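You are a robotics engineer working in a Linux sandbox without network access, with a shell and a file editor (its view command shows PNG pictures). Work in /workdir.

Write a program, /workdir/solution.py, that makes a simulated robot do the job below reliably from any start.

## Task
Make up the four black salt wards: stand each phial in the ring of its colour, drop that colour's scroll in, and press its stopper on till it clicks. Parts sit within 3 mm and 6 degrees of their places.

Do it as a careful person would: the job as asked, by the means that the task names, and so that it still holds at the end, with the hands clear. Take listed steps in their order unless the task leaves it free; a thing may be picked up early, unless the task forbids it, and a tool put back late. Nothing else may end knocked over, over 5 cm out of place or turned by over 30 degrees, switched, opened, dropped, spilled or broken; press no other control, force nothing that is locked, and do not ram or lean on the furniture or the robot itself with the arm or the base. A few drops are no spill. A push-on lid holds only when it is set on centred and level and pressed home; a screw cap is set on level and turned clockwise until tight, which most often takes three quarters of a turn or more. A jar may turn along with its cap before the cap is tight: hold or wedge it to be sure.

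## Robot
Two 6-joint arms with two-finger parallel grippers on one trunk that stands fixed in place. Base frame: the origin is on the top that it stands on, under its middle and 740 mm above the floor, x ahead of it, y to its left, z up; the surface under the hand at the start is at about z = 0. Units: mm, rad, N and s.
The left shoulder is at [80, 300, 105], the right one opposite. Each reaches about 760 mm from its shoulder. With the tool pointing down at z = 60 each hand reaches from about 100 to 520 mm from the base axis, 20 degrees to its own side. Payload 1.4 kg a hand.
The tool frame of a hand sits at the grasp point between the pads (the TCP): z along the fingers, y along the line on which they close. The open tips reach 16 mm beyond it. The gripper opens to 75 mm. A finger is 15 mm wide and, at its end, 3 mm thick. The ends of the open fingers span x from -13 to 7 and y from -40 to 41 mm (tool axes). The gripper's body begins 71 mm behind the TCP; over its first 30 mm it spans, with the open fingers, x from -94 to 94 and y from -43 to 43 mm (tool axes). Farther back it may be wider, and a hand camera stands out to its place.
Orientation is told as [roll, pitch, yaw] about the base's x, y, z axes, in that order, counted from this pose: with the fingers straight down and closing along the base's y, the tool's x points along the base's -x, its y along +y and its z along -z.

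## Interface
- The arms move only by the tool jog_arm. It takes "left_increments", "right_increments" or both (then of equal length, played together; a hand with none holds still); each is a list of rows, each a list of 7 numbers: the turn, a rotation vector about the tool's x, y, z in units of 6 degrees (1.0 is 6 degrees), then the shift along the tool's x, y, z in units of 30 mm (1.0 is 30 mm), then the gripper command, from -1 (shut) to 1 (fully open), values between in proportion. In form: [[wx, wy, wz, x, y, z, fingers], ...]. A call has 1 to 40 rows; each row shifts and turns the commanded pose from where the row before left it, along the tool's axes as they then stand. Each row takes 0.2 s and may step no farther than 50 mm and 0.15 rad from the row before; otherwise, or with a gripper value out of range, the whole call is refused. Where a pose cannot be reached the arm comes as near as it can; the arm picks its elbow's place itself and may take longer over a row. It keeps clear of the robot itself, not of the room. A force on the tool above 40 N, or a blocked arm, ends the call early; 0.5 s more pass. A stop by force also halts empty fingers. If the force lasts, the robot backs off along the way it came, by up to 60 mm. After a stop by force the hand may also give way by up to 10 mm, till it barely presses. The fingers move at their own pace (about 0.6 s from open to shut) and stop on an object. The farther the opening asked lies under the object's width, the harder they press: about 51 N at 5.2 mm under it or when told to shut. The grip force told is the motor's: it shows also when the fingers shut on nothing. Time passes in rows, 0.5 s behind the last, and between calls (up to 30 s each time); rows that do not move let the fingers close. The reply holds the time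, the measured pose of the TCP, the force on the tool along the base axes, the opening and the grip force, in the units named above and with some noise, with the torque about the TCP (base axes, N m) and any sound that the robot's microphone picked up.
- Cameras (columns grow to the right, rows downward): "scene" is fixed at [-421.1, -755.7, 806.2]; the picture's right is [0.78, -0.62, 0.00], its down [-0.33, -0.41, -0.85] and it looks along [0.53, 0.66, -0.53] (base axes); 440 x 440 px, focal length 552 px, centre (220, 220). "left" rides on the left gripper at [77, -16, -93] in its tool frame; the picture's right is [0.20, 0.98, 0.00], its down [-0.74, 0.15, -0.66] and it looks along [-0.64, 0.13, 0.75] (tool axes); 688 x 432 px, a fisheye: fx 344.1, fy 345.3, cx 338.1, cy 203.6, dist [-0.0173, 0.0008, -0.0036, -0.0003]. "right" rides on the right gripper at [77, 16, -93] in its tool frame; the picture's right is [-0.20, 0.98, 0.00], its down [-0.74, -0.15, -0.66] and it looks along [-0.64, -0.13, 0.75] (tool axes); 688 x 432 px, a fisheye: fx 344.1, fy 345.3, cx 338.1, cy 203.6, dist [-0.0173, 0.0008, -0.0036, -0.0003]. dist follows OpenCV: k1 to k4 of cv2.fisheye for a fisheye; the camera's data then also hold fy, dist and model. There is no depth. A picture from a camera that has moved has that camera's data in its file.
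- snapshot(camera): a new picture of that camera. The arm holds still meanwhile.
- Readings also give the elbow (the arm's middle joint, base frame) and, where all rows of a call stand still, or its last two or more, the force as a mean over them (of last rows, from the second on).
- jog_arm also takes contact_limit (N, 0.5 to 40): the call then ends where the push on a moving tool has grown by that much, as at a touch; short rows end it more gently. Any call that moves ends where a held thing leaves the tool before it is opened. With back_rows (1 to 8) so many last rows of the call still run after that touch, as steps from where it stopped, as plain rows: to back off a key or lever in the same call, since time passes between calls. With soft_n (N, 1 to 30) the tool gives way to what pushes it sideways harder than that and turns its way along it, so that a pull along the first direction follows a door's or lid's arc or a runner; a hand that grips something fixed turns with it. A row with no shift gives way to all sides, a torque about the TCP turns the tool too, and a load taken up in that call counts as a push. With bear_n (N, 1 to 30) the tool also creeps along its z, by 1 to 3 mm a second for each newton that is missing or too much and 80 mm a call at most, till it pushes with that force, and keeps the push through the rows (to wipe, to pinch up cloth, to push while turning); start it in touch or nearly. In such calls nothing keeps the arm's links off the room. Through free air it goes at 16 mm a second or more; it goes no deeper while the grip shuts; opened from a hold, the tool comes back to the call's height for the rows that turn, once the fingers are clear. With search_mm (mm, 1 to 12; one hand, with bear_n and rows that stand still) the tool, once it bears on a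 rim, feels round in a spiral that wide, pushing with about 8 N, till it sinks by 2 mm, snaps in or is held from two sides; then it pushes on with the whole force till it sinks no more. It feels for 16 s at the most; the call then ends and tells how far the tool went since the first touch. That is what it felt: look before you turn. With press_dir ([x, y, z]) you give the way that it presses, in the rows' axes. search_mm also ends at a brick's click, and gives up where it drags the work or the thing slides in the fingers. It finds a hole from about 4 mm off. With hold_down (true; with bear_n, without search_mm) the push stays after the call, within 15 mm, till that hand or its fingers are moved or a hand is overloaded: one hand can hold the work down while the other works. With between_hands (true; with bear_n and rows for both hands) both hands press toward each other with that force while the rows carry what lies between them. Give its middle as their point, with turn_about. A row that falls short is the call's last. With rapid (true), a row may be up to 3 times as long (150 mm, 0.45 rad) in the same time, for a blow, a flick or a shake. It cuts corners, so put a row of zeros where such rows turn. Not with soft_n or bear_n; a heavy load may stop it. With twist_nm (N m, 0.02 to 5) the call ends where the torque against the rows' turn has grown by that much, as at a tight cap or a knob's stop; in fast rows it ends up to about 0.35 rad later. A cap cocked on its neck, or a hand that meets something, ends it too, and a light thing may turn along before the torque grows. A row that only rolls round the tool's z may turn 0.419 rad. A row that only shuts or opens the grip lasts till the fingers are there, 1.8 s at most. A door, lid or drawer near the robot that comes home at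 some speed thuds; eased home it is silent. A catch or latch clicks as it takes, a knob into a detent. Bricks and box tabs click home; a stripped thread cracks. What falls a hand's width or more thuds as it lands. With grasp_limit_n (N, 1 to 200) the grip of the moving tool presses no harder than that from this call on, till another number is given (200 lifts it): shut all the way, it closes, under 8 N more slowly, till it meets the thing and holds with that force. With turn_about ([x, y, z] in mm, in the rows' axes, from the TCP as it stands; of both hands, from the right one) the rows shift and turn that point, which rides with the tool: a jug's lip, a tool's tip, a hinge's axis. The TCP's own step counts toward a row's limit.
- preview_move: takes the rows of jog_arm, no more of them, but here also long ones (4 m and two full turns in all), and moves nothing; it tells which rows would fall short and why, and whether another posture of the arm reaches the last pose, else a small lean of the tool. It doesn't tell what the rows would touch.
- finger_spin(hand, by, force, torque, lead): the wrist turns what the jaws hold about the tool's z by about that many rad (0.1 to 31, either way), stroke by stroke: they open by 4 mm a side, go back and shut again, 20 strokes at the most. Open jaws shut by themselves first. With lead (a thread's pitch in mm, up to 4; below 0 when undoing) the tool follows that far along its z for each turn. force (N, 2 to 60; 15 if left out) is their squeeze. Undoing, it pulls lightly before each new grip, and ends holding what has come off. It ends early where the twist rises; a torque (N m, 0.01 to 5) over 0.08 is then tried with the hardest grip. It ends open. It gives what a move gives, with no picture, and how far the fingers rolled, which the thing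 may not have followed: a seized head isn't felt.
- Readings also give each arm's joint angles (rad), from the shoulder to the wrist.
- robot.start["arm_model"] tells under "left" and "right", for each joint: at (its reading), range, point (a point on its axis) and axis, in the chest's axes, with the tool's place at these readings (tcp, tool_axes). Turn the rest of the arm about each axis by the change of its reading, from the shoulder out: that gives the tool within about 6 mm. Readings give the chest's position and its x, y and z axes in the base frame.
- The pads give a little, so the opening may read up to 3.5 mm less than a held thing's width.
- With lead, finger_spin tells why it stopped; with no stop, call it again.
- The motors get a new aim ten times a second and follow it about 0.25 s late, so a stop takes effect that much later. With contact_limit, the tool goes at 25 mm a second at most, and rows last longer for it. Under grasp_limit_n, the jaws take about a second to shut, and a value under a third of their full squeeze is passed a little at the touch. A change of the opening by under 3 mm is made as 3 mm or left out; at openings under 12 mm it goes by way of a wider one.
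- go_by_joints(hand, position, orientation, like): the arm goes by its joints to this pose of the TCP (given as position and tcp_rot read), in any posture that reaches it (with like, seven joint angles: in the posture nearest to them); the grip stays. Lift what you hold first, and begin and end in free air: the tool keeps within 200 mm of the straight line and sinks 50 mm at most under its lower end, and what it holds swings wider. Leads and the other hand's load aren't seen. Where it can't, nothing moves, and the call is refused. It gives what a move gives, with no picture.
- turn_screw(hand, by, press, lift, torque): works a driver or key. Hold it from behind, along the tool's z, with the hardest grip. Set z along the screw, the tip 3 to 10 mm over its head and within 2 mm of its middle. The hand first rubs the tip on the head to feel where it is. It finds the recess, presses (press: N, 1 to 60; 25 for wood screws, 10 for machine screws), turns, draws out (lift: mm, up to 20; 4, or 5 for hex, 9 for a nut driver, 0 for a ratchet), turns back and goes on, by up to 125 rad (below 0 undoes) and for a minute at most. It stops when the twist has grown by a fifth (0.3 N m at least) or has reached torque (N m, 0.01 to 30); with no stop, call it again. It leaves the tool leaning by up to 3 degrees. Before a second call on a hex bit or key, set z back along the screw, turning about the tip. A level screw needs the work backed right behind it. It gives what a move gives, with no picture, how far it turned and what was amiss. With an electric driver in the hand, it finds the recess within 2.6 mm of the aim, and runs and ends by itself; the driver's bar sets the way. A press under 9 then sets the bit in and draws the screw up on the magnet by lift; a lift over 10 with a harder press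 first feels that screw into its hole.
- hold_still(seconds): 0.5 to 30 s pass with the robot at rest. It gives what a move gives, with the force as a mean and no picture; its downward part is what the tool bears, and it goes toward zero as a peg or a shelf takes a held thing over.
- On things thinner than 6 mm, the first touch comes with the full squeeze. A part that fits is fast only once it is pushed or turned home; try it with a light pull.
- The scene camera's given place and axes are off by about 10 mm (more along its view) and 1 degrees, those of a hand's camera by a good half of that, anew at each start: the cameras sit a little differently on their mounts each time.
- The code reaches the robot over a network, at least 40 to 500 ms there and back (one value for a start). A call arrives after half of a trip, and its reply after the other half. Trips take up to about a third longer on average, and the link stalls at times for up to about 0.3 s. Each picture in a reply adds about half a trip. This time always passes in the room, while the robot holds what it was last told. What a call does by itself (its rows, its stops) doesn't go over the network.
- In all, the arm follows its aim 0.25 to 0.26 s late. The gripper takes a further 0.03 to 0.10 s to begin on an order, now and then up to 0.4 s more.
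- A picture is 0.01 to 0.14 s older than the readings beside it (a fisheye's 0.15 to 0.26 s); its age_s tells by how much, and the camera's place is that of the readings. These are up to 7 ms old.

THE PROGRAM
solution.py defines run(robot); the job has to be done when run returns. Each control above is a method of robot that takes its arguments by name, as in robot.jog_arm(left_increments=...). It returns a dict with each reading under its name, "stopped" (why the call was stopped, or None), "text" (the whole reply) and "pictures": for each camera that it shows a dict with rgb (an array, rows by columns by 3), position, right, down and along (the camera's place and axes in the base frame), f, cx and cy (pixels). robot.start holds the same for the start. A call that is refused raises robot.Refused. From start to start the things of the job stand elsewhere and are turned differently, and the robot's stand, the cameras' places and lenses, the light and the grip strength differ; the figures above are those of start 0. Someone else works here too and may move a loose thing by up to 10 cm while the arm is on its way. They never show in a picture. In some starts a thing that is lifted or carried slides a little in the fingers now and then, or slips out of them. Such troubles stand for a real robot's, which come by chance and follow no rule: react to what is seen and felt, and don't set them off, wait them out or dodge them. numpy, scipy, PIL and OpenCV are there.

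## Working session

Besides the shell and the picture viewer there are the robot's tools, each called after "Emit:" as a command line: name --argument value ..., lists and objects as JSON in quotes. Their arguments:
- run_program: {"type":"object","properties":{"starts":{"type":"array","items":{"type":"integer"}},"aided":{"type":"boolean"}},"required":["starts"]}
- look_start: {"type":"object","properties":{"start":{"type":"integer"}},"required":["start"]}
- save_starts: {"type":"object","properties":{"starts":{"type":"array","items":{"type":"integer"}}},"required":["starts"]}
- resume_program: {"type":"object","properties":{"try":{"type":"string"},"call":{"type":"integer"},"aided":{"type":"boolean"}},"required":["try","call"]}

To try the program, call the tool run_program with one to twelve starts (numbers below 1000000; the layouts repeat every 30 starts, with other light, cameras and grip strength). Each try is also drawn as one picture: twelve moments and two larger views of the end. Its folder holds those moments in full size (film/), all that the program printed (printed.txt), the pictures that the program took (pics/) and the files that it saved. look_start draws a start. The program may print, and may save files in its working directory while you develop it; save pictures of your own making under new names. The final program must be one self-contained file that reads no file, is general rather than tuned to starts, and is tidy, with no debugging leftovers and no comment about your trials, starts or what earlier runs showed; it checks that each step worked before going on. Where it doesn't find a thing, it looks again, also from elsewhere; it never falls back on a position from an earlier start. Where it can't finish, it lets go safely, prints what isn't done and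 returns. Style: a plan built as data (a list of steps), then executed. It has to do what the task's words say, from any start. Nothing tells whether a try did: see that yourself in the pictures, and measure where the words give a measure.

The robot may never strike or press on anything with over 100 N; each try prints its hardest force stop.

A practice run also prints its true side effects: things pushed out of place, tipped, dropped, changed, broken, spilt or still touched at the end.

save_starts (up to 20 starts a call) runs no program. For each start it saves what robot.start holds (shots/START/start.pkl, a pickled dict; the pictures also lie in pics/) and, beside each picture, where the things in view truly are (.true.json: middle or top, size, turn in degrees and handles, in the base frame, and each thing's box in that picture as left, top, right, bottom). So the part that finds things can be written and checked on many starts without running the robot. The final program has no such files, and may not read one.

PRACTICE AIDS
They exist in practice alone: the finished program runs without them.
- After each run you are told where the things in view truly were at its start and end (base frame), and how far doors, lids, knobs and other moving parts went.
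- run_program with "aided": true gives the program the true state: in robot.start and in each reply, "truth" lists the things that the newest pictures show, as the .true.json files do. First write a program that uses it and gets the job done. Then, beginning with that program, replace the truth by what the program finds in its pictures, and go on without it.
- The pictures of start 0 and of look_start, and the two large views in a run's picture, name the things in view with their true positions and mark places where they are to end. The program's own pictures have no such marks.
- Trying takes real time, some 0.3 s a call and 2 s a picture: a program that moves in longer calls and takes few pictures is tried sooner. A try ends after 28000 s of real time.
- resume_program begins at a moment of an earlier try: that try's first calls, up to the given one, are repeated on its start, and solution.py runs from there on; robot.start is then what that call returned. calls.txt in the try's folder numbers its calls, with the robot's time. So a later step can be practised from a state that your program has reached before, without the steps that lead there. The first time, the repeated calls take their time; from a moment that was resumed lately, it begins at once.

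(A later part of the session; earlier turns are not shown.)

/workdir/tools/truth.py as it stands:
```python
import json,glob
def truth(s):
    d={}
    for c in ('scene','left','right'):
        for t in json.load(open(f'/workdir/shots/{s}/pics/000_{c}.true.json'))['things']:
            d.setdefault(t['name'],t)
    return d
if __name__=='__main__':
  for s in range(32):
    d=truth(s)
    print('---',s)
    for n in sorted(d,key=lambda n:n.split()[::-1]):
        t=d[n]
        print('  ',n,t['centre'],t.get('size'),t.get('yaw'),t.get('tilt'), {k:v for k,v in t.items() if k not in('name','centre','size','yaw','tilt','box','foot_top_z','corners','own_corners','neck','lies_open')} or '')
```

View /workdir/v/scenes0.png

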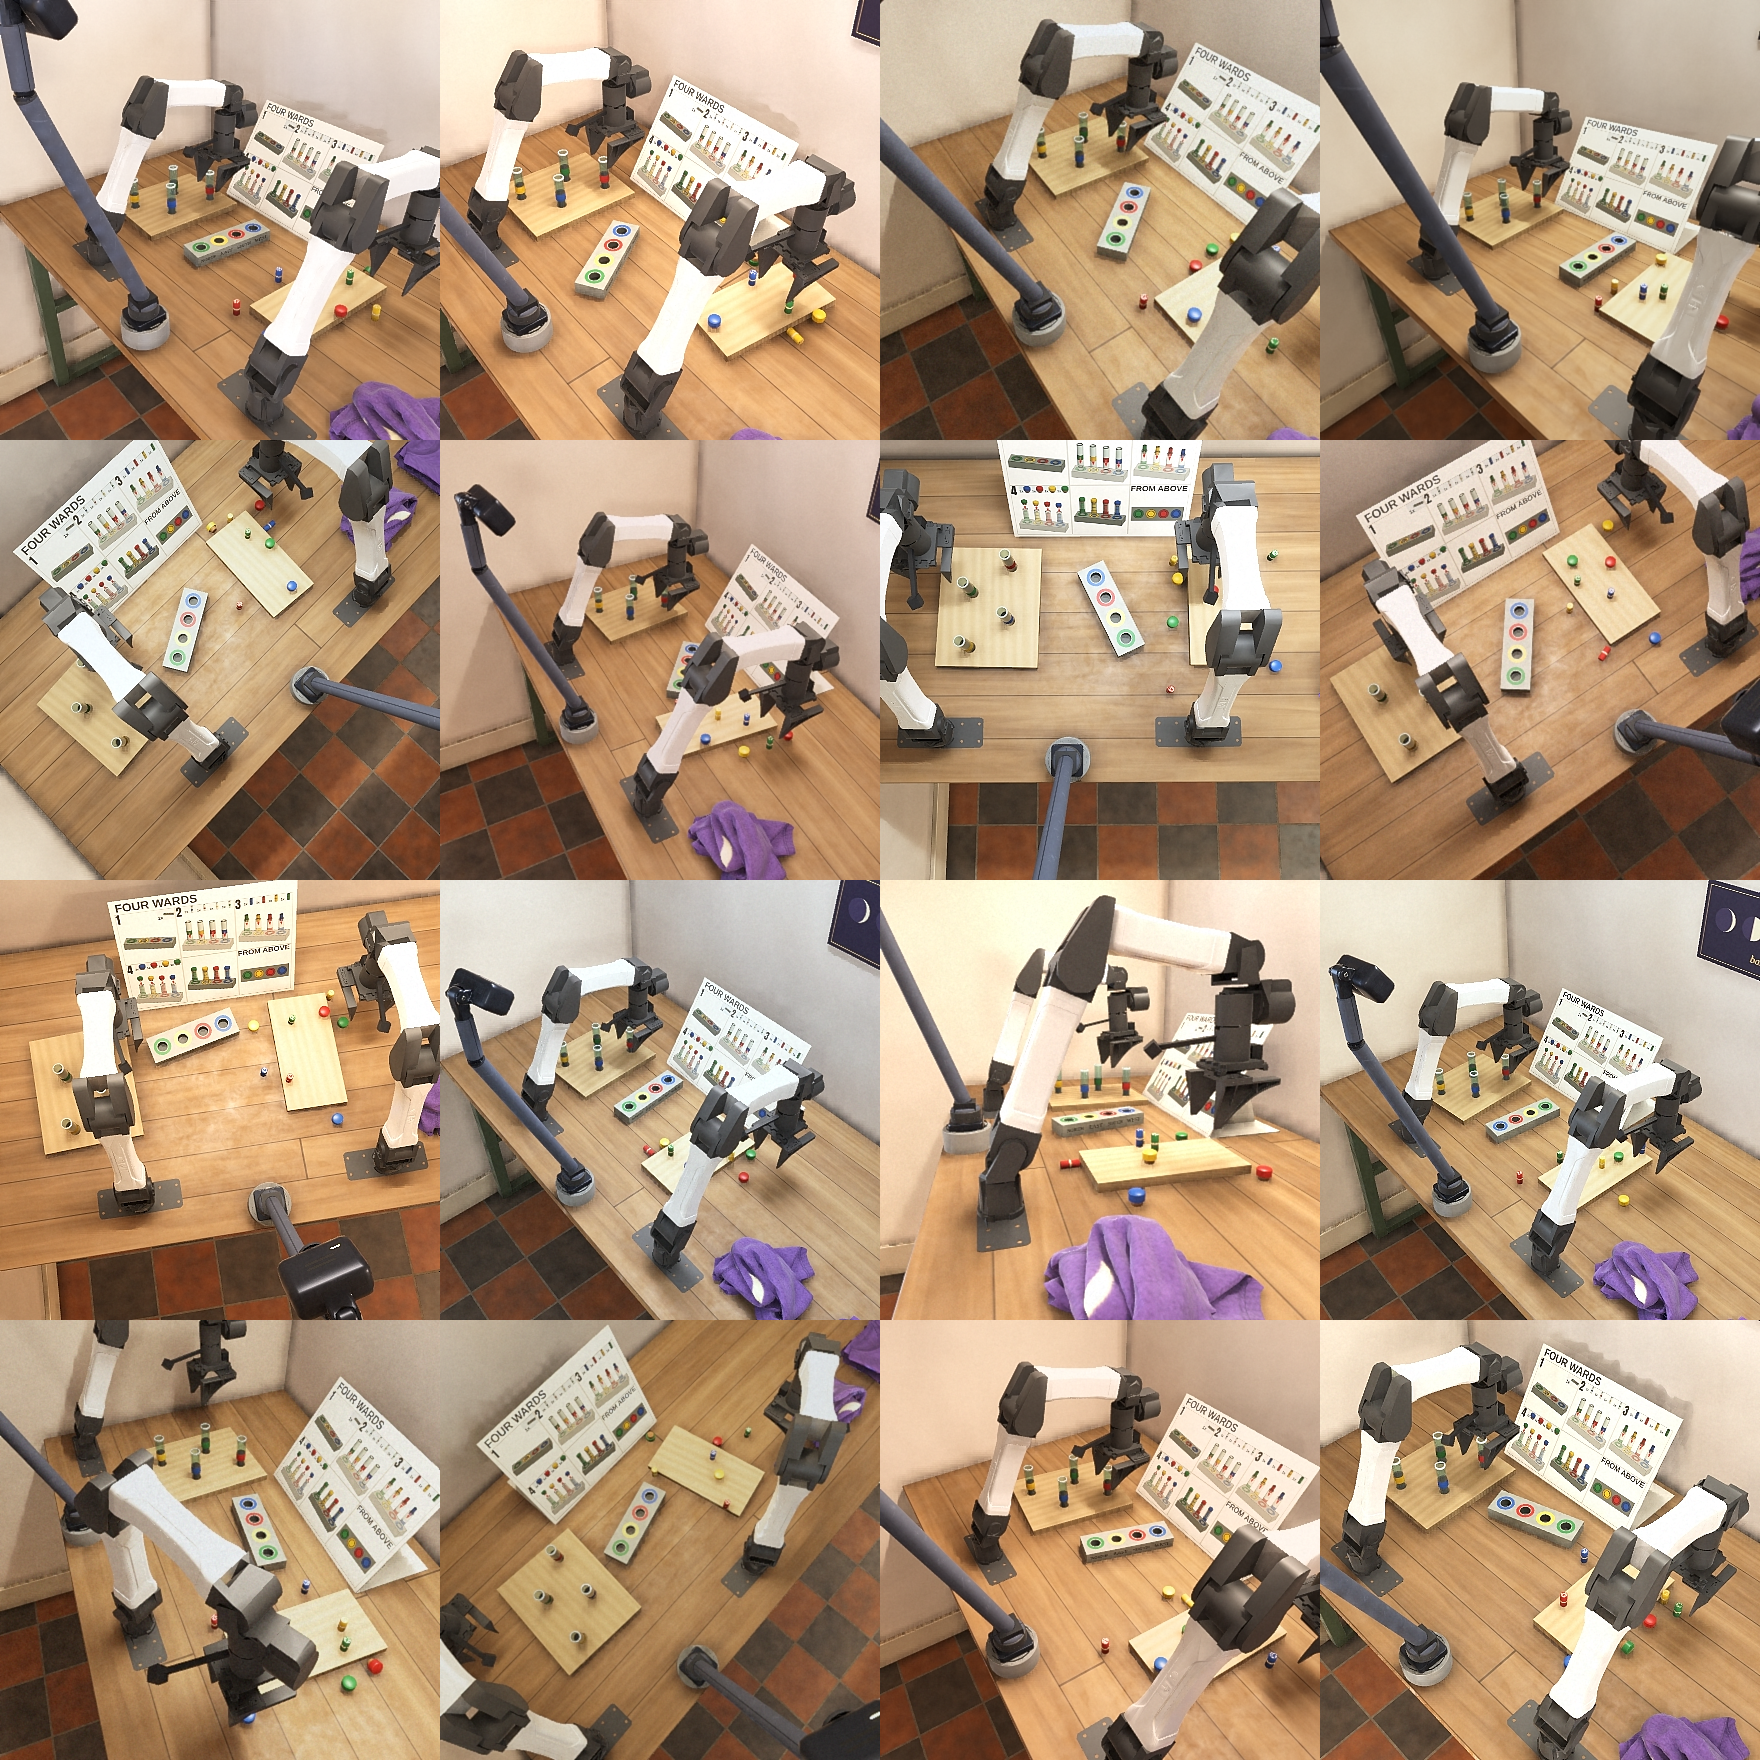

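```bash
cd /workdir && cat > tools/sum.py <<'E'
import sys; sys.path.insert(0,'tools')
from truth import truth
import pickle
for s in range(40):
    d=truth(s)
    def f(n):
        t=d.get(n)
        if not t: return '      ?      '
        c=t['centre']; return f"{c[0]:.0f},{c[1]:.0f},{c[2]:.0f}"+(f"/y{t['yaw']:.0f}" if 'board' in n or 'holder' in n or 'leaf' in n or t['tilt'] else '')+(f"/T{t['tilt']}" if t['tilt'] else '')
    print(s,'H',f('soapstone holder'),'PB',f('phial board'),'SB',f('stopper board'),'L',f('ward set leaflet'), [n for n in d if not any(k in n for k in('phial','scroll','stopper','holder','leaflet'))])
    print('   sc',' | '.join(f(c+' scroll') for c in('red','green','blue','yellow')))
    print('   st',' | '.join(f(c+' stopper') for c in('red','green','blue','yellow')))
E
python3 tools/sum.py
```

```text
0 H 338,138,16/y-5 PB 348,401,9/y-92 SB 360,-159,9/y-90 L 612,151,133/y-91 ['purple t-shirt']
   sc 188,-72,18 | 445,-171,36 | 341,-46,18 | 410,-274,18
   st 342,-232,30 | 519,-170,13/y-74/T64 |       ?       | 449,-113,30
1 H 251,66,16/y32 PB 307,349,9/y-92 SB 417,-253,9/y-98 L 580,86,133/y-90 []
   sc 290,-149,18 | 443,-305,36 | 443,-201,36 | 413,-353,8/y172/T90
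   st 534,-255,30 | 510,-147,12/y-119/T180 | 297,-235,30 | 486,-352,12
2 H 299,128,16/y38 PB 352,408,9/y-92 SB 360,-159,9/y-90 L 627,145,133/y-89 []
   sc 191,-80,18 | 329,-289,18 | 491,-148,36 | 446,-195,36
   st 342,-69,12 | 405,-54,12 | 247,-165,30 | 472,-61,12
3 H 368,29,16/y-2 PB 360,391,9/y-90 SB 360,-159,9/y-90 L 617,116,133/y-90 []
   sc 226,-74,18 | 337,-164,36 | 307,-132,36 | 296,-67,18
   st 359,-284,12 | 456,-249,12 | 302,-224,30 | 448,-98,30
4 H 345,122,16/y-60 PB 351,412,9/y-86 SB 335,-160,9/y-95 L       ?       ['purple t-shirt']
   sc 288,-30,18 | 413,-192,36 | 393,-263,8/y-5/T90 | 485,-196,18
   st 455,-287,12 | 349,-215,30 | 221,-167,30 | 505,-142,13/y84/T90
5 H 360,72,16/y50 PB 345,430,9/y-84 SB 334,-146,9/y-94 L 616,40,133/y-91 ['purple t-shirt']
   sc       ?       | 418,-275,18 | 399,-192,36 | 341,-141,36
   st 477,-271,12 | 509,-124,16/y-101/T131 | 270,-201,30 | 345,-268,12
6 H 349,-98,16/y25 PB 357,191,9/y-91 SB 360,-359,9/y-90 L 632,-74,133/y-90 []
   sc 157,-235,18 | 479,-489,18 | 353,-463,18 | 467,-250,18
   st 387,-338,30 | 317,-245,12 | 211,-482,12 | 423,-260,12
7 H 327,102,16/y-37 PB 360,391,9/y-90 SB 349,-157,9/y-90 L       ?       ['purple t-shirt']
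   sc 195,-57,8/y22/T90 | 376,-105,36 | 304,-151,36 | 333,-53,18
   st 373,-202,30 | 428,-127,30 | 157,-177,12 | 464,-263,12
8 H 438,117,16/y-77 PB 348,398,9/y-87 SB 360,-159,9/y-90 L       ?       ['purple t-shirt']
   sc 291,-100,36 | 439,-133,36 | 320,-43,18 | 495,-245,18
   st 449,-218,30 | 419,-264,12 | 177,-201,12 | 444,-38,12
9 H 360,142,16/y5 PB 347,393,9/y-86 SB 327,-119,9/y-89 L       ?       ['purple t-shirt']
   sc 230,-19,8/y1/T90 | 262,-75,36 | 422,-34,18 | 379,-191,36
   st 363,-256,12 | 434,-213,12 | 266,-146,30 | 278,-30,12
10 H 307,54,16/y14 PB 360,341,9/y-90 SB 360,-209,9/y-90 L 617,112,133/y-90 []
   sc 190,-171,8/y90/T90 | 359,-177,36 | 340,-143,36 | 357,-108,18
   st 511,-311,12 | 454,-103,12 | 264,-335,12 | 328,-227,30
11 H 341,134,16/y176 PB 332,380,9/y-84 SB 360,-159,9/y-90 L 626,129,133/y-89 ['purple t-shirt']
   sc 179,-53,18 | 314,-62,18 | 501,-196,36 | 374,-166,36
   st 447,-109,30 | 428,-176,30 |       ?       | 333,-288,12
12 H 388,-162,16/y83 PB 345,128,9/y-86 SB 360,-459,9/y-90 L       ?       ['purple t-shirt']
   sc 206,-361,18 | 421,-506,36 | 420,-349,18 | 439,-466,36
   st 460,-556,13/y-3/T63 | 395,-570,12 | 196,-558,12 | 308,-364,12
13 H 363,-166,16/y-75 PB 351,96,9/y-94 SB 327,-414,9/y-79 L       ?       ['purple t-shirt']
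   sc 215,-365,36 | 313,-579,18 | 335,-450,36 | 426,-309,18
   st 359,-501,12 | 513,-387,12/y-53/T180 | 184,-563,12 | 286,-418,30
14 H 369,148,16/y-16 PB 345,407,9/y-98 SB 350,-175,9/y-91 L 617,116,133/y-90 []
   sc 160,-85,18 | 493,-59,18 | 415,-280,18 | 381,-78,8/y179/T90
   st 494,-162,30 | 316,-151,30 | 222,-183,30 | 356,-38,12
15 H 419,113,16/y107 PB 360,391,9/y-90 SB 360,-159,9/y-90 L 632,140,133/y-90 []
   sc 287,-104,36 | 446,-285,18 | 416,-47,18 | 453,-246,18
   st 385,-259,12 | 305,-263,13/y177/T90 | 197,-208,12 | 394,-159,30
16 H 368,87,16/y-47 PB 354,387,9/y-89 SB 338,-141,9/y-91 L       ?       ['purple t-shirt']
   sc 215,-40,8/y179/T90 | 442,-264,18 | 332,-135,36 | 475,-113,36
   st 388,-265,12 | 340,-178,30 | 196,-192,30 | 381,-110,30
17 H 328,-29,16/y-164 PB 310,191,9/y-90 SB 296,-380,9/y-97 L 577,-86,133/y-89 []
   sc 228,-244,18 | 272,-475,8/y-7/T90 | 265,-375,36 | 306,-389,36
   st 232,-466,12 | 333,-287,13/y28/T63 | 121,-450,12 | 405,-290,13/y175/T90
18 H 329,61,16/y-26 PB 360,391,9/y-90 SB 427,-219,9/y-96 L 617,116,133/y-90 []
   sc 302,-133,36 | 482,-265,36 | 494,-200,36 | 396,-316,8/y-6/T90
   st 452,-153,30 | 557,-350,12/y-107/T180 | 195,-180,12 | 399,-113,13/y-12/T90
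19 H 376,-16,16/y-128 PB 349,268,9/y-84 SB 360,-309,9/y-90 L 617,-34,133/y-90 []
   sc 227,-181,18 | 308,-416,18 | 426,-278,36 | 477,-341,36
   st 465,-435,12 | 414,-210,12 | 201,-418,12 | 497,-273,30
20 H 302,113,16/y174 PB 348,404,9/y-94 SB 360,-159,9/y-90 L 626,133,133/y-89 []
   sc 162,-75,18 | 338,-57,18 | 365,-132,36 | 451,-44,18
   st 429,-118,30 | 321,-139,30 | 238,-284,12 | 412,-281,12
21 H 358,-145,16/y177 PB 354,204,9/y-89 SB 360,-359,9/y-90 L 627,-84,133/y-89 []
   sc 240,-271,18 | 472,-245,18 | 403,-400,36 | 381,-445,18
   st 491,-466,12 | 454,-285,30 | 263,-360,30 | 310,-413,30
22 H 352,85,16/y77 PB 354,410,9/y-91 SB 360,-159,9/y-90 L 630,131,133/y-89 []
   sc 192,-82,18 | 398,-62,18 | 455,-275,18 | 357,-103,36
   st 471,-127,30 | 333,-281,12 | 168,-159,12 | 380,-146,30
23 H 422,15,16/y83 PB 360,291,9/y-90 SB 356,-272,9/y-87 L 622,46,133/y-89 ['purple t-shirt']
   sc       ?       | 401,-384,18 | 433,-132,18 | 309,-388,18
   st 341,-149,12 | 455,-253,30 | 262,-285,30 | 453,-178,13/y-64/T64
24 H 346,121,16/y5 PB 355,389,9/y-91 SB 434,-246,9/y-90 L 622,123,133/y-89 []
   sc 158,-94,18 | 500,-268,36 | 361,-62,18 | 555,-173,36
   st 394,-246,30 | 398,-53,12 | 267,-235,13/y-93/T90 | 551,-268,30
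25 H 352,71,16/y-5 PB 360,391,9/y-90 SB 360,-159,9/y-90 L 617,116,133/y-90 ['purple t-shirt']
   sc 274,-102,36 | 358,-94,36 | 437,-69,18 | 436,-246,18
   st 549,-162,12/y-34/T180 | 366,-141,30 |       ?       | 383,-279,12
26 H 341,40,16/y-155 PB 350,398,9/y-95 SB 360,-159,9/y-90 L 617,116,133/y-90 []
   sc 179,-91,18 | 305,-187,36 | 314,-86,36 | 464,-58,8/y0/T90
   st 420,-41,12/y-79/T180 | 337,-272,12 | 157,-187,12 | 487,-281,12
27 H 305,83,16/y47 PB 358,354,9/y-90 SB 348,-202,9/y-89 L 628,110,133/y-91 []
   sc 208,-107,8/y-178/T90 | 407,-129,36 | 332,-85,18 | 390,-301,8/y1/T90
   st 324,-294,12 | 444,-314,12 | 253,-215,30 | 328,-142,30
28 H 367,107,16/y-39 PB 348,401,9/y-91 SB 360,-159,9/y-90 L 620,145,133/y-91 []
   sc 226,-34,18 | 400,-64,18 | 362,-75,18 | 444,-249,18
   st 323,-162,30 | 497,-151,30 | 232,-224,30 | 479,-46,12
29 H 287,107,16/y134 PB 360,391,9/y-90 SB 367,-201,9/y-90 L 621,141,133/y-90 ['purple t-shirt']
   sc 260,-68,18 | 368,-203,36 |       ?       | 307,-164,36
   st 303,-53,12 | 423,-232,30 | 206,-222,13/y112/T63 | 381,-40,12
30 H 338,138,16/y-5 PB 348,401,9/y-92 SB 360,-159,9/y-90 L 612,151,133/y-91 ['purple t-shirt']
   sc 188,-72,18 | 445,-171,36 | 341,-46,18 | 410,-274,18
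   st 342,-232,30 | 519,-170,13/y-74/T64 |       ?       | 449,-113,30
31 H 251,66,16/y32 PB 307,349,9/y-92 SB 417,-253,9/y-98 L 580,86,133/y-90 []
   sc 290,-149,18 | 443,-305,36 | 443,-201,36 | 413,-353,8/y172/T90
   st 534,-255,30 | 510,-147,12/y-119/T180 | 297,-235,30 | 486,-352,12
32 H 299,128,16/y38 PB 352,408,9/y-92 SB 360,-159,9/y-90 L 627,145,133/y-89 []
   sc 191,-80,18 | 329,-289,18 | 491,-148,36 | 446,-195,36
   st 342,-69,12 | 405,-54,12 | 247,-165,30 | 472,-61,12
33 H 368,29,16/y-2 PB 360,391,9/y-90 SB 360,-159,9/y-90 L 617,116,133/y-90 []
   sc 226,-74,18 | 337,-164,36 | 307,-132,36 | 296,-67,18
   st 359,-284,12 | 456,-249,12 | 302,-224,30 | 448,-98,30
34 H 345,122,16/y-60 PB 351,412,9/y-86 SB 335,-160,9/y-95 L       ?       ['purple t-shirt']
   sc 288,-30,18 | 413,-192,36 | 393,-263,8/y-5/T90 | 485,-196,18
   st 455,-287,12 | 349,-215,30 | 221,-167,30 | 505,-142,13/y84/T90
35 H 360,72,16/y50 PB 345,430,9/y-84 SB 334,-146,9/y-94 L       ?       ['purple t-shirt']
   sc 259,-66,36 | 418,-275,18 | 399,-192,36 | 341,-141,36
   st 477,-271,12 | 509,-124,16/y-101/T131 | 270,-201,30 | 345,-268,12
36 H 349,-98,16/y25 PB 357,191,9/y-91 SB 360,-359,9/y-90 L 632,-74,133/y-90 []
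   sc 157,-235,18 | 479,-489,18 | 353,-463,18 | 467,-250,18
   st 387,-338,30 | 317,-245,12 | 211,-482,12 | 423,-260,12
37 H 327,102,16/y-37 PB 360,391,9/y-90 SB 349,-157,9/y-90 L       ?       ['purple t-shirt']
   sc 195,-57,8/y22/T90 | 376,-105,36 | 304,-151,36 | 333,-53,18
   st 373,-202,30 | 428,-127,30 | 157,-177,12 | 464,-263,12
38 H 438,117,16/y-77 PB 348,398,9/y-87 SB 360,-159,9/y-90 L       ?       ['purple t-shirt']
   sc 291,-100,36 | 439,-133,36 | 320,-43,18 | 495,-245,18
   st 449,-218,30 | 419,-264,12 | 177,-201,12 | 444,-38,12
39 H 360,142,16/y5 PB 347,393,9/y-86 SB 327,-119,9/y-89 L       ?       ['purple t-shirt']
   sc 230,-19,8/y1/T90 | 262,-75,36 | 422,-34,18 | 379,-191,36
   st 363,-256,12 | 434,-213,12 | 266,-146,30 | 278,-30,12
```

```bash
cd /workdir && python3 -c "
from PIL import Image
im=Image.new('RGB',(688*2,432*3))
for i,s in enumerate([1,4,5,18,25,26]):
    im.paste(Image.open(f'shots/{s}/pics/000_right.png'),(688*(i%2),432*(i//2)))
im.save('v/a.png')
im=Image.open('shots/8/pics/000_scene.png').crop((100,0,310,140)).resize((1260,840),Image.LANCZOS); im.save('v/b.png')
"; cat shots/5/pics/000_right.true.json
```

```text
{"time_s": 0.0, "things": [{"name": "soapstone holder", "centre": [360.0, 72.0, 16.0], "size": [224.0, 68.0, 32.0], "yaw": 50.0, "tilt": 0, "foot_top_z": [0.0, 32.0], "box": [628, -65, 707, 98]}, {"name": "green phial", "centre": [373.0, 473.0, 54.0], "size": [25.0, 25.0, 100.0], "yaw": -84.0, "tilt": 0, "foot_top_z": [4.0, 104.0]}, {"name": "green scroll", "centre": [418.0, -275.0, 18.0], "size": [16.0, 16.0, 36.0], "yaw": -179.0, "tilt": 0, "foot_top_z": [0.0, 36.0], "box": [353, 106, 382, 153]}, {"name": "yellow phial", "centre": [242.0, 459.0, 54.0], "size": [25.0, 25.0, 100.0], "yaw": -84.0, "tilt": 0, "foot_top_z": [4.0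, 104.0]}, {"name": "yellow scroll", "centre": [341.0, -141.0, 36.0], "size": [16.0, 16.0, 36.0], "yaw": 77.0, "tilt": 0, "foot_top_z": [18.0, 54.0], "box": [544, -30, 612, 24]}, {"name": "red phial", "centre": [448.0, 391.0, 54.0], "size": [25.0, 25.0, 100.0], "yaw": -84.0, "tilt": 0, "foot_top_z": [4.0, 104.0]}, {"name": "blue phial", "centre": [317.0, 377.0, 54.0], "size": [25.0, 25.0, 100.0], "yaw": -84.0, "tilt": 0, "foot_top_z": [4.0, 104.0]}, {"name": "blue scroll", "centre": [399.0, -192.0, 36.0], "size": [16.0, 16.0, 36.0], "yaw": -84.0, "tilt": 0, "foot_top_z": [18.0, 54.0], "box": [481, 70, 532, 120]}, {"name": "green stopper", "centre": [509.0, -124.0, 16.0], "size": [27.0, 27.0, 23.0], "yaw": -101.0, "tilt": 131, "foot_top_z": [-3.0, 36.0], "box": [539, 186, 572, 220]}, {"name": "yellow stopper", "centre": [345.0, -268.0, 12.0], "size": [27.0, 27.0, 23.0], "yaw": -112.0, "tilt": 0, "foot_top_z": [0.0, 23.0], "box": [331, -14, 383, 35]}, {"name": "red stopper", "centre": [477.0, -271.0, 12.0], "size": [27.0, 27.0, 23.0], "yaw": -54.0, "tilt": 0, "foot_top_z": [0.0, 23.0], "box": [366, 177, 403, 219]}, {"name": "blue stopper", "centre": [270.0, -201.0, 30.0], "size": [27.0, 27.0, 23.0], "yaw": -99.0, "tilt": 0, "foot_top_z": [18.0, 41.0], "box": [421, -163, 510, -95]}, {"name": "phial board", "centre": [345.0, 430.0, 9.0], "size": [240.0, 290.0, 18.0], "yaw": -84.0, "tilt": 0, "foot_top_z": [0.0, 18.0]}, {"name": "stopper board", "centre": [334.0, -146.0, 9.0], "size": [150.0, 290.0, 18.0], "yaw": -94.0, "tilt": 0, "foot_top_z": [0.0, 18.0], "box": [388, -174, 716, 195]}, {"name": "purple t-shirt", "centre": [190.0, -490.0, 26.0], "corners": [[99.0, -440.0, 10.0], [164.0, -606.0, 20.0], [331.0, -504.0, 6.0], [143.0, -381.0, 7.0]], "top_z": 82.0, "own_corners":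 [[102.0, -443.0, 2.0], [218.0, -561.0, 2.0], [237.0, -539.0, 16.0], [168.0, -416.0, 1.0]], "lies_open": 0.2, "neck": [297.0, -554.0, 8.0], "box": [-35, -144, 155, 127]}, {"name": "ward set leaflet", "centre": [616.0, 40.0, 133.0], "size": [420.0, 193.0, 265.0], "yaw": -91.0, "tilt": 0, "foot_top_z": [0.0, 265.0], "box": [432, 139, 716, 562]}]}
```

View /workdir/v/a.png

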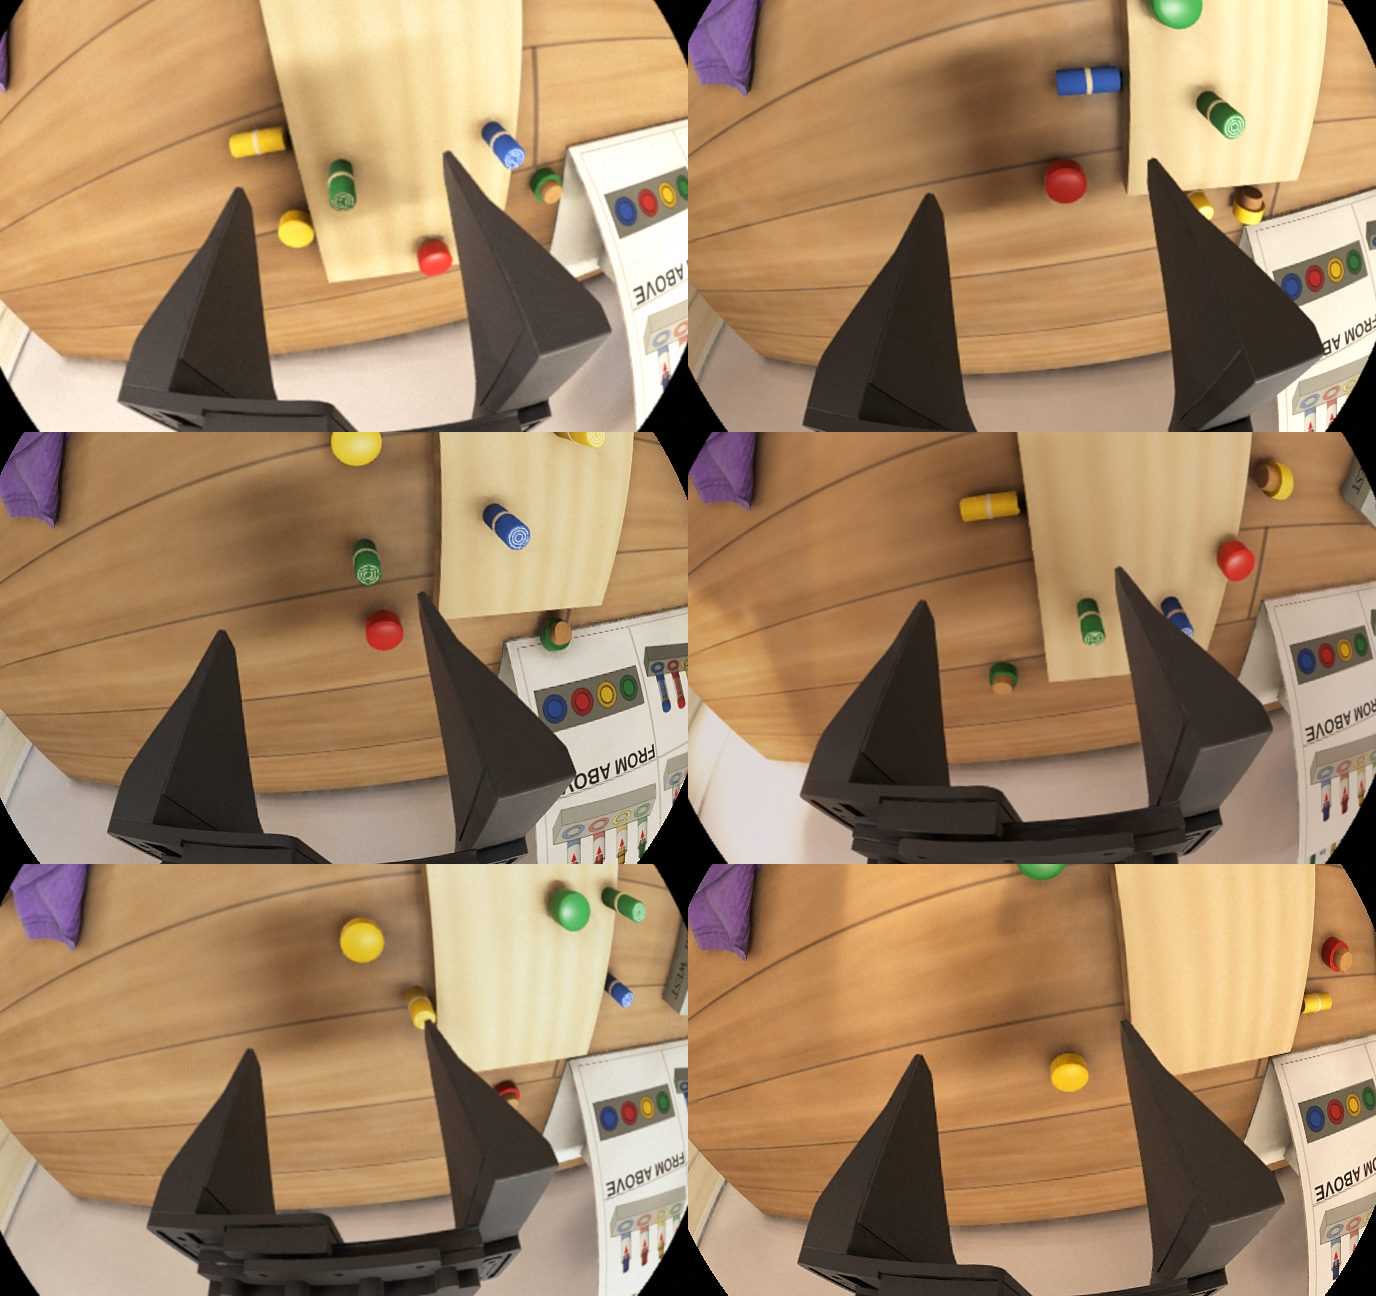

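View /workdir/v/b.png

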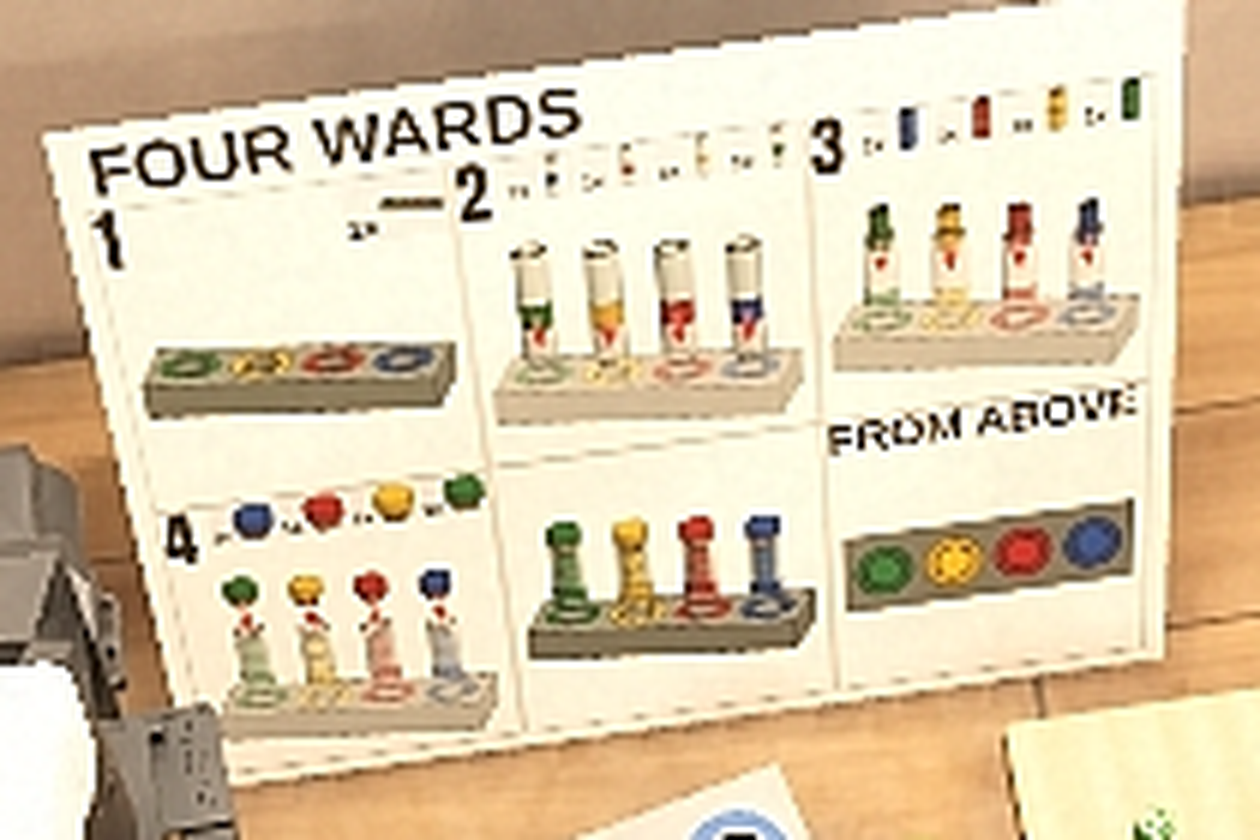

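```bash
cd /workdir && cat > solution.py <<'E'
import numpy as np, pickle, time
from scipy.spatial.transform import Rotation as Rot
R0=np.diag([-1.,1,-1])
def pose(r,h):
    return np.array(r[h+'_position']), Rot.from_euler('xyz',r[h+'_tcp_rot']).as_matrix()@R0
def run(robot):
    log=[]
    def show(tag,r):
        log.append((tag,r))
        print(tag,r['t'],r['stopped'],r['right_position'],r['right_tcp_rot'],r['right_contact_force'],list(r['pictures']))
    r=robot.start
    print(r.keys()); print(r['truth'])
    t=time.time()
    r=robot.jog_arm(right_increments=[[0,0,0,0,0,0,1]]*2); show('still',r); print(r['text']); print(r.keys(),time.time()-t)
    for i in range(3):
        r=robot.jog_arm(right_increments=[[0,0,0,0,0,0,1]]*2); show('still',r)
    for i in range(4):
        r=robot.jog_arm(right_increments=[[0,0,0,1,0,0,1]]); show('x+30',r)
    for i in range(4):
        r=robot.jog_arm(right_increments=[[0,0,0,-1/30,0,0,1]]); show('x-1',r)
    for i in range(6):
        r=robot.jog_arm(right_increments=[[0,0,0,0,1/30,0,1]]); show('y+1',r)
    for i in range(6):
        r=robot.jog_arm(right_increments=[[0,0,0,0,-1/30,0,1]]); show('y-1',r)
    for i in range(6):
        r=robot.jog_arm(right_increments=[[0,0,0,0,0,1/30,1]]); show('z+1',r)
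    for i in range(6):
        r=robot.jog_arm(right_increments=[[0,0,0,0,0,-1/30,1]]); show('z-1',r)
    t=time.time()
    r=robot.snapshot(camera='right'); show('snap',r); print(r['text'],r.keys(),time.time()-t)
    r=robot.hold_still(seconds=1); show('hold',r); print(r['text'])
    r=robot.preview_move(right_increments=[[0,0,0,-10,0,0,1]]); print(r)
    pickle.dump(log,open('log.pkl','wb'))
E
```

```text
(no output)
```

Emit:
run_program --starts '[0]' --aided true

```text
start 0: the program crashed; ended at 37 s after 37 calls; force stops 0; side effects: none; picture: runs/004_start0/film.png
truly, at the start (base frame, mm): soapstone holder middle [338.0, 138.0, 16.0], turned -5.0 degrees; green phial middle [381.0, 440.0, 54.0], turned -92.0 degrees; green scroll middle [445.0, -171.0, 36.0], turned 102.0 degrees; yellow phial middle [249.0, 444.0, 54.0], turned -92.0 degrees; yellow scroll middle [410.0, -274.0, 18.0], turned 116.0 degrees; red phial middle [444.0, 348.0, 54.0], turned -92.0 degrees; red scroll middle [188.0, -72.0, 18.0], turned 101.0 degrees; blue phial middle [312.0, 352.0, 54.0], turned -92.0 degrees; blue scroll middle [341.0, -46.0, 18.0], turned -17.0 degrees; green stopper middle [519.0, -170.0, 13.0], turned -74.0 degrees; yellow stopper middle [449.0, -113.0, 30.0], turned 59.0 degrees; red stopper middle [342.0, -232.0, 30.0], turned -147.0 degrees; phial board middle [348.0, 401.0, 9.0], turned -92.0 degrees; stopper board middle [360.0, -159.0, 9.0], turned -90.0 degrees; ward set leaflet middle [612.0, 151.0, 133.0], turned -91.0 degrees; purple t-shirt middle [190.0, -490.0, 26.0], its own corners (two of the hem, then the upper outer ends) [[102.0, -443.0, 2.0], [218.0, -561.0, 2.0], [237.0, -539.0, 16.0], [168.0, -416.0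, 1.0]], the middle of its top edge [297.0, -554.0, 8.0], 20% lying open
truly, at the end (base frame, mm): soapstone holder middle [338.0, 138.0, 16.0], turned -5.0 degrees; green phial middle [381.0, 440.0, 54.0], turned -92.0 degrees; green scroll middle [445.0, -171.0, 36.0], turned 102.0 degrees; yellow phial middle [249.0, 444.0, 54.0], turned -92.0 degrees; yellow scroll middle [410.0, -274.0, 18.0], turned 116.0 degrees; red phial middle [444.0, 348.0, 54.0], turned -92.0 degrees; red scroll middle [188.0, -72.0, 18.0], turned 101.0 degrees; blue phial middle [312.0, 352.0, 54.0], turned -92.0 degrees; blue scroll middle [341.0, -46.0, 18.0], turned -17.0 degrees; green stopper middle [519.0, -170.0, 13.0], turned -74.0 degrees; yellow stopper middle [449.0, -113.0, 30.0], turned 59.0 degrees; red stopper middle [342.0, -232.0, 30.0], turned -147.0 degrees; blue stopper middle [183.0, -178.0, 12.0], turned 97.0 degrees; phial board middle [348.0, 401.0, 9.0], turned -92.0 degrees; stopper board middle [360.0, -159.0, 9.0], turned -90.0 degrees; purple t-shirt middle [190.0, -490.0, 26.0], its own corners (two of the hem, then the upper outer ends) [[102.0, -443.0, 2.0], [218.0, -561.0, 2.0], [237.0, -539.0, 16.0], [168.0, -416.0, 1.0]], the middle of its top edge [297.0, -554.0, 8.0], 20% lying open
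2, 0.0] [-0.2, -0.2, -0.7] []
y+1 14.7 None [279.8, -294.4, 129.1] [0.009, 0.002, 0.002] [0.1, -1.3, 0.9] []
y+1 15.7 None [279.8, -293.0, 129.2] [0.009, 0.002, 0.0] [-0.1, 0.1, 0.0] []
y+1 16.7 None [279.8, -293.1, 129.2] [0.009, 0.002, 0.0] [0.1, 0.0, 0.0] []
y+1 17.7 None [279.8, -291.8, 129.3] [0.009, 0.002, 0.002] [0.6, 0.3, -0.4] []
y+1 18.7 None [279.7, -290.2, 128.6] [0.009, 0.006, 0.002] [-0.6, -0.9, -0.8] []
y-1 19.7 None [279.6, -290.4, 128.7] [0.009, 0.006, 0.002] [-0.1, 0.4, 0.1] []
y-1 20.7 None [280.3, -290.8, 128.5] [0.008, 0.002, 0.0] [0.6, 0.3, 0.5] []
y-1 21.7 None [280.4, -291.1, 128.4] [0.008, 0.004, -0.002] [-0.1, -0.8, -0.3] []
y-1 22.7 None [280.3, -291.9, 128.5] [0.008, 0.004, -0.002] [-0.5, -0.3, 0.3] []
y-1 23.7 None [280.7, -292.3, 128.2] [0.008, 0.002, -0.002] [-1.1, 0.3, -0.2] []
y-1 24.7 None [280.8, -293.7, 128.4] [0.008, 0.002, -0.002] [0.2, -0.2, -0.5] []
z+1 25.7 None [280.8, -293.7, 128.4] [0.008, 0.002, -0.002] [-0.9, -0.1, -0.4] []
z+1 26.7 None [281.5, -293.7, 127.7] [0.008, 0.0, -0.002] [-0.9, 0.8, 0.1] []
z+1 27.7 None [281.8, -293.7, 127.7] [0.009, -0.002, -0.002] [0.0, -0.1, -0.7] []
z+1 28.7 None [281.9, -293.8, 126.6] [0.009, -0.002, -0.002] [0.2, 0.2, 0.3] []
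z+1 29.7 None [281.8, -293.7, 125.3] [0.009, -0.002, -0.002] [0.5, 0.9, 0.9] []
z+1 30.7 None [282.3, -294.0, 124.7] [0.009, -0.004, -0.002] [-0.6, 0.5, -0.4] []
z-1 31.7 None [282.0, -293.9, 124.8] [0.009, -0.002, -0.002] [0.4, -0.1, 0.3] []
z-1 32.7 None [282.1, -293.9, 124.8] [0.009, -0.002, -0.002] [-0.6, 0.7, 0.0] []
z-1 33.7 None [281.9, -293.9, 124.9] [0.009, -0.002, -0.002] [0.4, 0.0, -0.7] []
z-1 34.7 None [281.3, -294.2, 124.8] [0.009, 0.002, -0.001] [0.3, 0.3, -0.8] []
z-1 35.7 None [280.5, -294.1, 125.2] [0.007, 0.003, -0.001] [0.1, -0.1, -1.3] []
z-1 36.7 None [280.9, -294.2, 126.8] [0.009, 0.003, -0.001] [-0.3, 0.7, 0.0] []
Traceback (most recent call last):
  File "solution.py", line 30, in run
    r=robot.snapshot(camera='right'); show('snap',r); print(r['text'],r.keys(),time.time()-t)
                                      ~~~~^^^^^^^^^^
  File "solution.py", line 10, in show
    print(tag,r['t'],r['stopped'],r['right_position'],r['right_tcp_rot'],r['right_contact_force'],list(r['pictures']))
              ~^^^^^
KeyError: 't'
```

```bash
cd /workdir && ls runs/004_start0 runs/004_start0/* | head -40; cut -c1-600 runs/004_start0/printed.txt | head -40; head -5 runs/004_start0/calls.txt
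```

```text
runs/004_start0/calls.txt
runs/004_start0/film.png
runs/004_start0/printed.txt
runs/004_start0/solution.py

runs/004_start0:
calls.txt
film
film.png
pics
printed.txt
solution.py

runs/004_start0/film:
00_0s.png
01_6s.png
02_6s.png
03_12s.png
04_17s.png
05_17s.png
06_22s.png
07_22s.png
08_28s.png
09_34s.png
10_34s.png
11_37s.png

runs/004_start0/pics:
000_left.json
000_left.png
000_right.json
000_right.png
000_scene.json
000_scene.png
043_right.json
043_right.png
dict_keys(['stopped', 'text', 't', 'left_position', 'left_tcp_rot', 'left_contact_force', 'left_ft_torque', 'left_gripper_width', 'left_grip_force', 'left_joint angles', 'left_elbow', 'right_position', 'right_tcp_rot', 'right_contact_force', 'right_ft_torque', 'right_gripper_width', 'right_grip_force', 'right_joint angles', 'right_elbow', 'chest position', 'chest axes', 'truth', 'pictures', 'arm_model'])
[{'name': 'soapstone holder', 'centre': [338.0, 138.0, 16.0], 'size': [224.0, 68.0, 32.0], 'yaw': -5.0, 'tilt': 0, 'foot_top_z': [0.0, 32.0]}, {'name': 'green phial', 'centre': [381.0, 440.0, 54.0], 'size': [25.0, 25.0, 100.0], 'yaw': -92.0, 'tilt': 0, 'foot_top_z': [4.0, 104.0]}, {'name': 'green scroll', 'centre': [445.0, -171.0, 36.0], 'size': [16.0, 16.0, 36.0], 'yaw': 102.0, 'tilt': 0, 'foot_top_z': [18.0, 54.0]}, {'name': 'yellow phial', 'centre': [249.0, 444.0, 54.0], 'size': [25.0, 25.0, 100.0], 'yaw': -92.0, 'tilt': 0, 'foot_top_z': [4.0, 104.0]}, {'name': 'yellow scroll', 'centre': [4
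still 1.1 None [397.9, -294.9, 127.9] [0.007, 0.002, 0.0] [-0.2, -0.1, -0.6] []
t: 1.1
left_position: [397.8, 295.4, 109.1]
left_tcp_rot: [-0.007, 0.012, 0.0]
left_contact_force: [-0.3, 0.3, -0.2]
left_mean force: [-0.18, 0.02, 0.08]
left_ft_torque: [-0.01, 0.01, -0.03]
left_gripper_width: 75.1
left_grip_force: 0.0
left_joint angles: [0.009, 0.442, 0.0, 1.349, 1.363, 1.564, 0.009]
left_elbow: [193.1, 299.0, 343.9]
right_position: [397.9, -294.9, 127.9]
right_tcp_rot: [0.007, 0.002, 0.0]
right_contact_force: [-0.2, -0.1, -0.6]
right_mean force: [-0.03, 0.22, -0.05]
right_ft_torque: [0.01, -0.01, -0.01]
right_gripper_width: 75.1
right_grip_force: 0.0
right_joint angles: [0.01, 0.435, 0.0, 1.283, 1.426, 1.562, 0.01]
right_elbow: [190.9, -298.8, 344.0]
right joints allow a turn about the tool's z of: [2.094, -2.094]
chest position: [-0.1, -0.0, 104.9]
chest axes: [[1.0, 0.0, 0.0], [0.0, 1.0, 0.0], [0.0, 0.0, 1.0]]
dict_keys(['stopped', 'text', 't', 'left_position', 'left_tcp_rot', 'left_contact_force', 'left_mean force', 'left_ft_torque', 'left_gripper_width', 'left_grip_force', 'left_joint angles', 'left_elbow', 'right_position', 'right_tcp_rot', 'right_contact_force', 'right_mean force', 'right_ft_torque', 'right_gripper_width', 'right_grip_force', 'right_joint angles', 'right_elbow', "right joints allow a turn about the tool's z of", 'chest position', 'chest axes', 'truth', 'pictures']) 0.7480673789978027
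still 2.3 None [397.9, -294.9, 127.9] [0.007, 0.002, 0.0] [0.2, 0.7, 0.6] []
still 3.5 None [397.9, -294.9, 127.9] [0.007, 0.002, 0.0] [0.5, -0.2, -0.8] []
still 4.7 None [397.9, -294.9, 127.9] [0.007, 0.002, 0.0] [-0.1, -0.2, 0.3] []
x+30 5.7 None [368.8, -294.7, 126.4] [0.007, 0.012, 0.0] [1.4, -0.4, 0.6] []
x+30 6.7 None [337.8, -295.0, 128.1] [0.007, 0.01, 0.0] [1.7, 0.4, 0.2] []
x+30 7.7 None [308.3, -295.3, 128.8] [0.007, 0.01, 0.0] [0.9, -1.0, 0.2] []
x+30 8.7 None [277.0, -294.1, 130.3] [0.007, 0.012, 0.002] [1.3, 0.0, 0.0] []
x-1 9.7 None [278.6, -294.5, 129.8] [0.009, 0.005, 0.002] [0.8, 0.5, 0.2] []
x-1 10.7 None [278.6, -295.0, 129.6] [0.009, 0.005, 0.0] [0.0, -0.4, -0.8] []
x-1 11.7 None [279.6, -294.9, 129.4] [0.009, 0.002, 0.0] [0.2, 0.7, -0.1] []
x-1 12.7 None [279.8, -295.2, 129.1] [0.009, 0.002, -0.002] [-0.2, 0.0, -0.2] []
y+1 13.7 None [279.8, -294.6, 129.1] [0.009, 0.002, 0.0] [-0.2, -0.2, -0.7] []
y+1 14.7 None [279.8, -294.4, 129.1] [0.009, 0.002, 0.002] [0.1, -1.3, 0.9] []
y+1 15.7 None [279.8, -293.0, 129.2] [0.009, 0.002, 0.0] [-0.1, 0.1, 0.0] []
1 1.1 s jog_arm
2 2.3 s jog_arm
3 3.5 s jog_arm
4 4.7 s jog_arm
5 5.7 s jog_arm
```

```bash
cd /workdir && cat > tools/base.py <<'E'
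import numpy as np, pickle, time
from scipy.spatial.transform import Rotation as Rot
R0=np.diag([-1.,1,-1])
def pose(r,h):
    return np.array(r[h+'_position']), Rot.from_euler('xyz',r[h+'_tcp_rot']).as_matrix()@R0
def ori(yaw=0,tilt=0,spin=0):
    """heading yaw, leaning outward by tilt, rolled about its own z by spin (degrees)"""
    return Rot.from_euler('ZYZ',[yaw,-tilt,spin],degrees=True).as_matrix()@R0
class X:
    def __init__(s,robot):
        s.robot=robot; s.r=robot.start; s.cmd={h:pose(s.r,h) for h in('left','right')}; s.g={'left':1,'right':1}; s.log=[]
    def rows(s,h,p,R,step=30,rstep=0.12,g=None):
        p0,Ra=s.cmd[h]; p=np.array(p,float)
        w=Rot.from_matrix(Ra.T@R).as_rotvec()
        n=int(max(1,np.ceil(np.linalg.norm(p-p0)/step),np.ceil(np.linalg.norm(w)/rstep)))
        if g is not None: s.g[h]=g
        rows=[]
        for i in range(n):
            Ri=Ra@Rot.from_rotvec(w*i/n).as_matrix()
            rows.append([*(w/n/np.radians(6)),*(Ri.T@(p-p0)/n/30),s.g[h]])
        s.cmd[h]=(p,R)
        return [[float(v) for v in r] for r in rows]
    def go(s,h,p,R,step=30,rstep=0.12,g=None,tag='',pad=0,**kw):
        rows=s.rows(h,p,R,step,rstep,g)+[[0,0,0,0,0,0,s.g[h]]]*pad
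        for k in range(0,len(rows),40):
            s.r=s.robot.jog_arm(**{h+'_increments':rows[k:k+40]},**kw)
        pm,Rm=pose(s.r,h)
        print(tag,h,'t',s.r['t'],s.r['stopped'],'cmd',np.round(p,1),'err',np.round(pm-p,1),np.round(np.degrees(Rot.from_matrix(Rm@R.T).as_rotvec()),1),'F',s.r[h+'_contact_force'],'w',s.r[h+'_gripper_width'],'q',s.r[h+'_joint angles'])
        return s.r
    def snap(s,c,tag=''):
        r=s.robot.snapshot(camera=c)
        s.log.append(dict(tag=tag,cam=c,state={k:v for k,v in s.r.items() if k not in('pictures','text')},reply=r,cmd=dict(s.cmd)))
        return r
    def save(s):
        pickle.dump(s.log,open('log.pkl','wb'))
E
cat tools/base.py > solution.py; cat >> solution.py <<'E'
def run(robot):
    x=X(robot)
    try:
        r=x.snap('right'); print(r.keys(), r['text'], r.get('truth'))
        x.go('left',[380,296,150],ori(0,20),pad=2); x.snap('left')
        for p,R in [([330,300,150],ori(0,15)),([280,330,150],ori(0,10)),([300,380,150],ori(15,15)),([380,400,150],ori(15,25)),([330,220,150],ori(-20,15)),
                    ([300,140,150],ori(-30,15)),([300,140,150],ori(-30,15,40)),([300,140,150],ori(-30,15,-40)),([360,140,100],ori(-30,0)),([400,135,100],ori(-25,0)),([400,135,100],ori(-25,20)),
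                    ([400,135,120],ori(-25,40)),([330,140,70],ori(-30,0)),([330,140,70],ori(-30,0,60)),([330,140,70],ori(-30,0,-60)),([330,140,150],ori(-30,15)),([380,296,150],ori(0,20))]:
            x.go('left',p,R,pad=2); x.snap('left')
        for p,R in [([350,-250,130],ori(10,10)),([420,-200,130],ori(15,10)),([450,-170,110],ori(15,10)),([500,-180,90],ori(15,25)),([400,-130,100],ori(25,0)),([350,-100,100],ori(30,0)),([260,-120,100],ori(40,0)),
                    ([240,-150,100],ori(40,0,50)),([300,-170,100],ori(30,0,-50)),([350,-50,120],ori(40,15)),([340,60,130],ori(50,30)),([340,130,130],ori(55,45)),([340,0,150],ori(45,25)),([350,-250,130],ori(10,10))]:
            x.go('right',p,R,pad=2); x.snap('right')
    finally:
        x.save()
E
```

```text
(no output)
```

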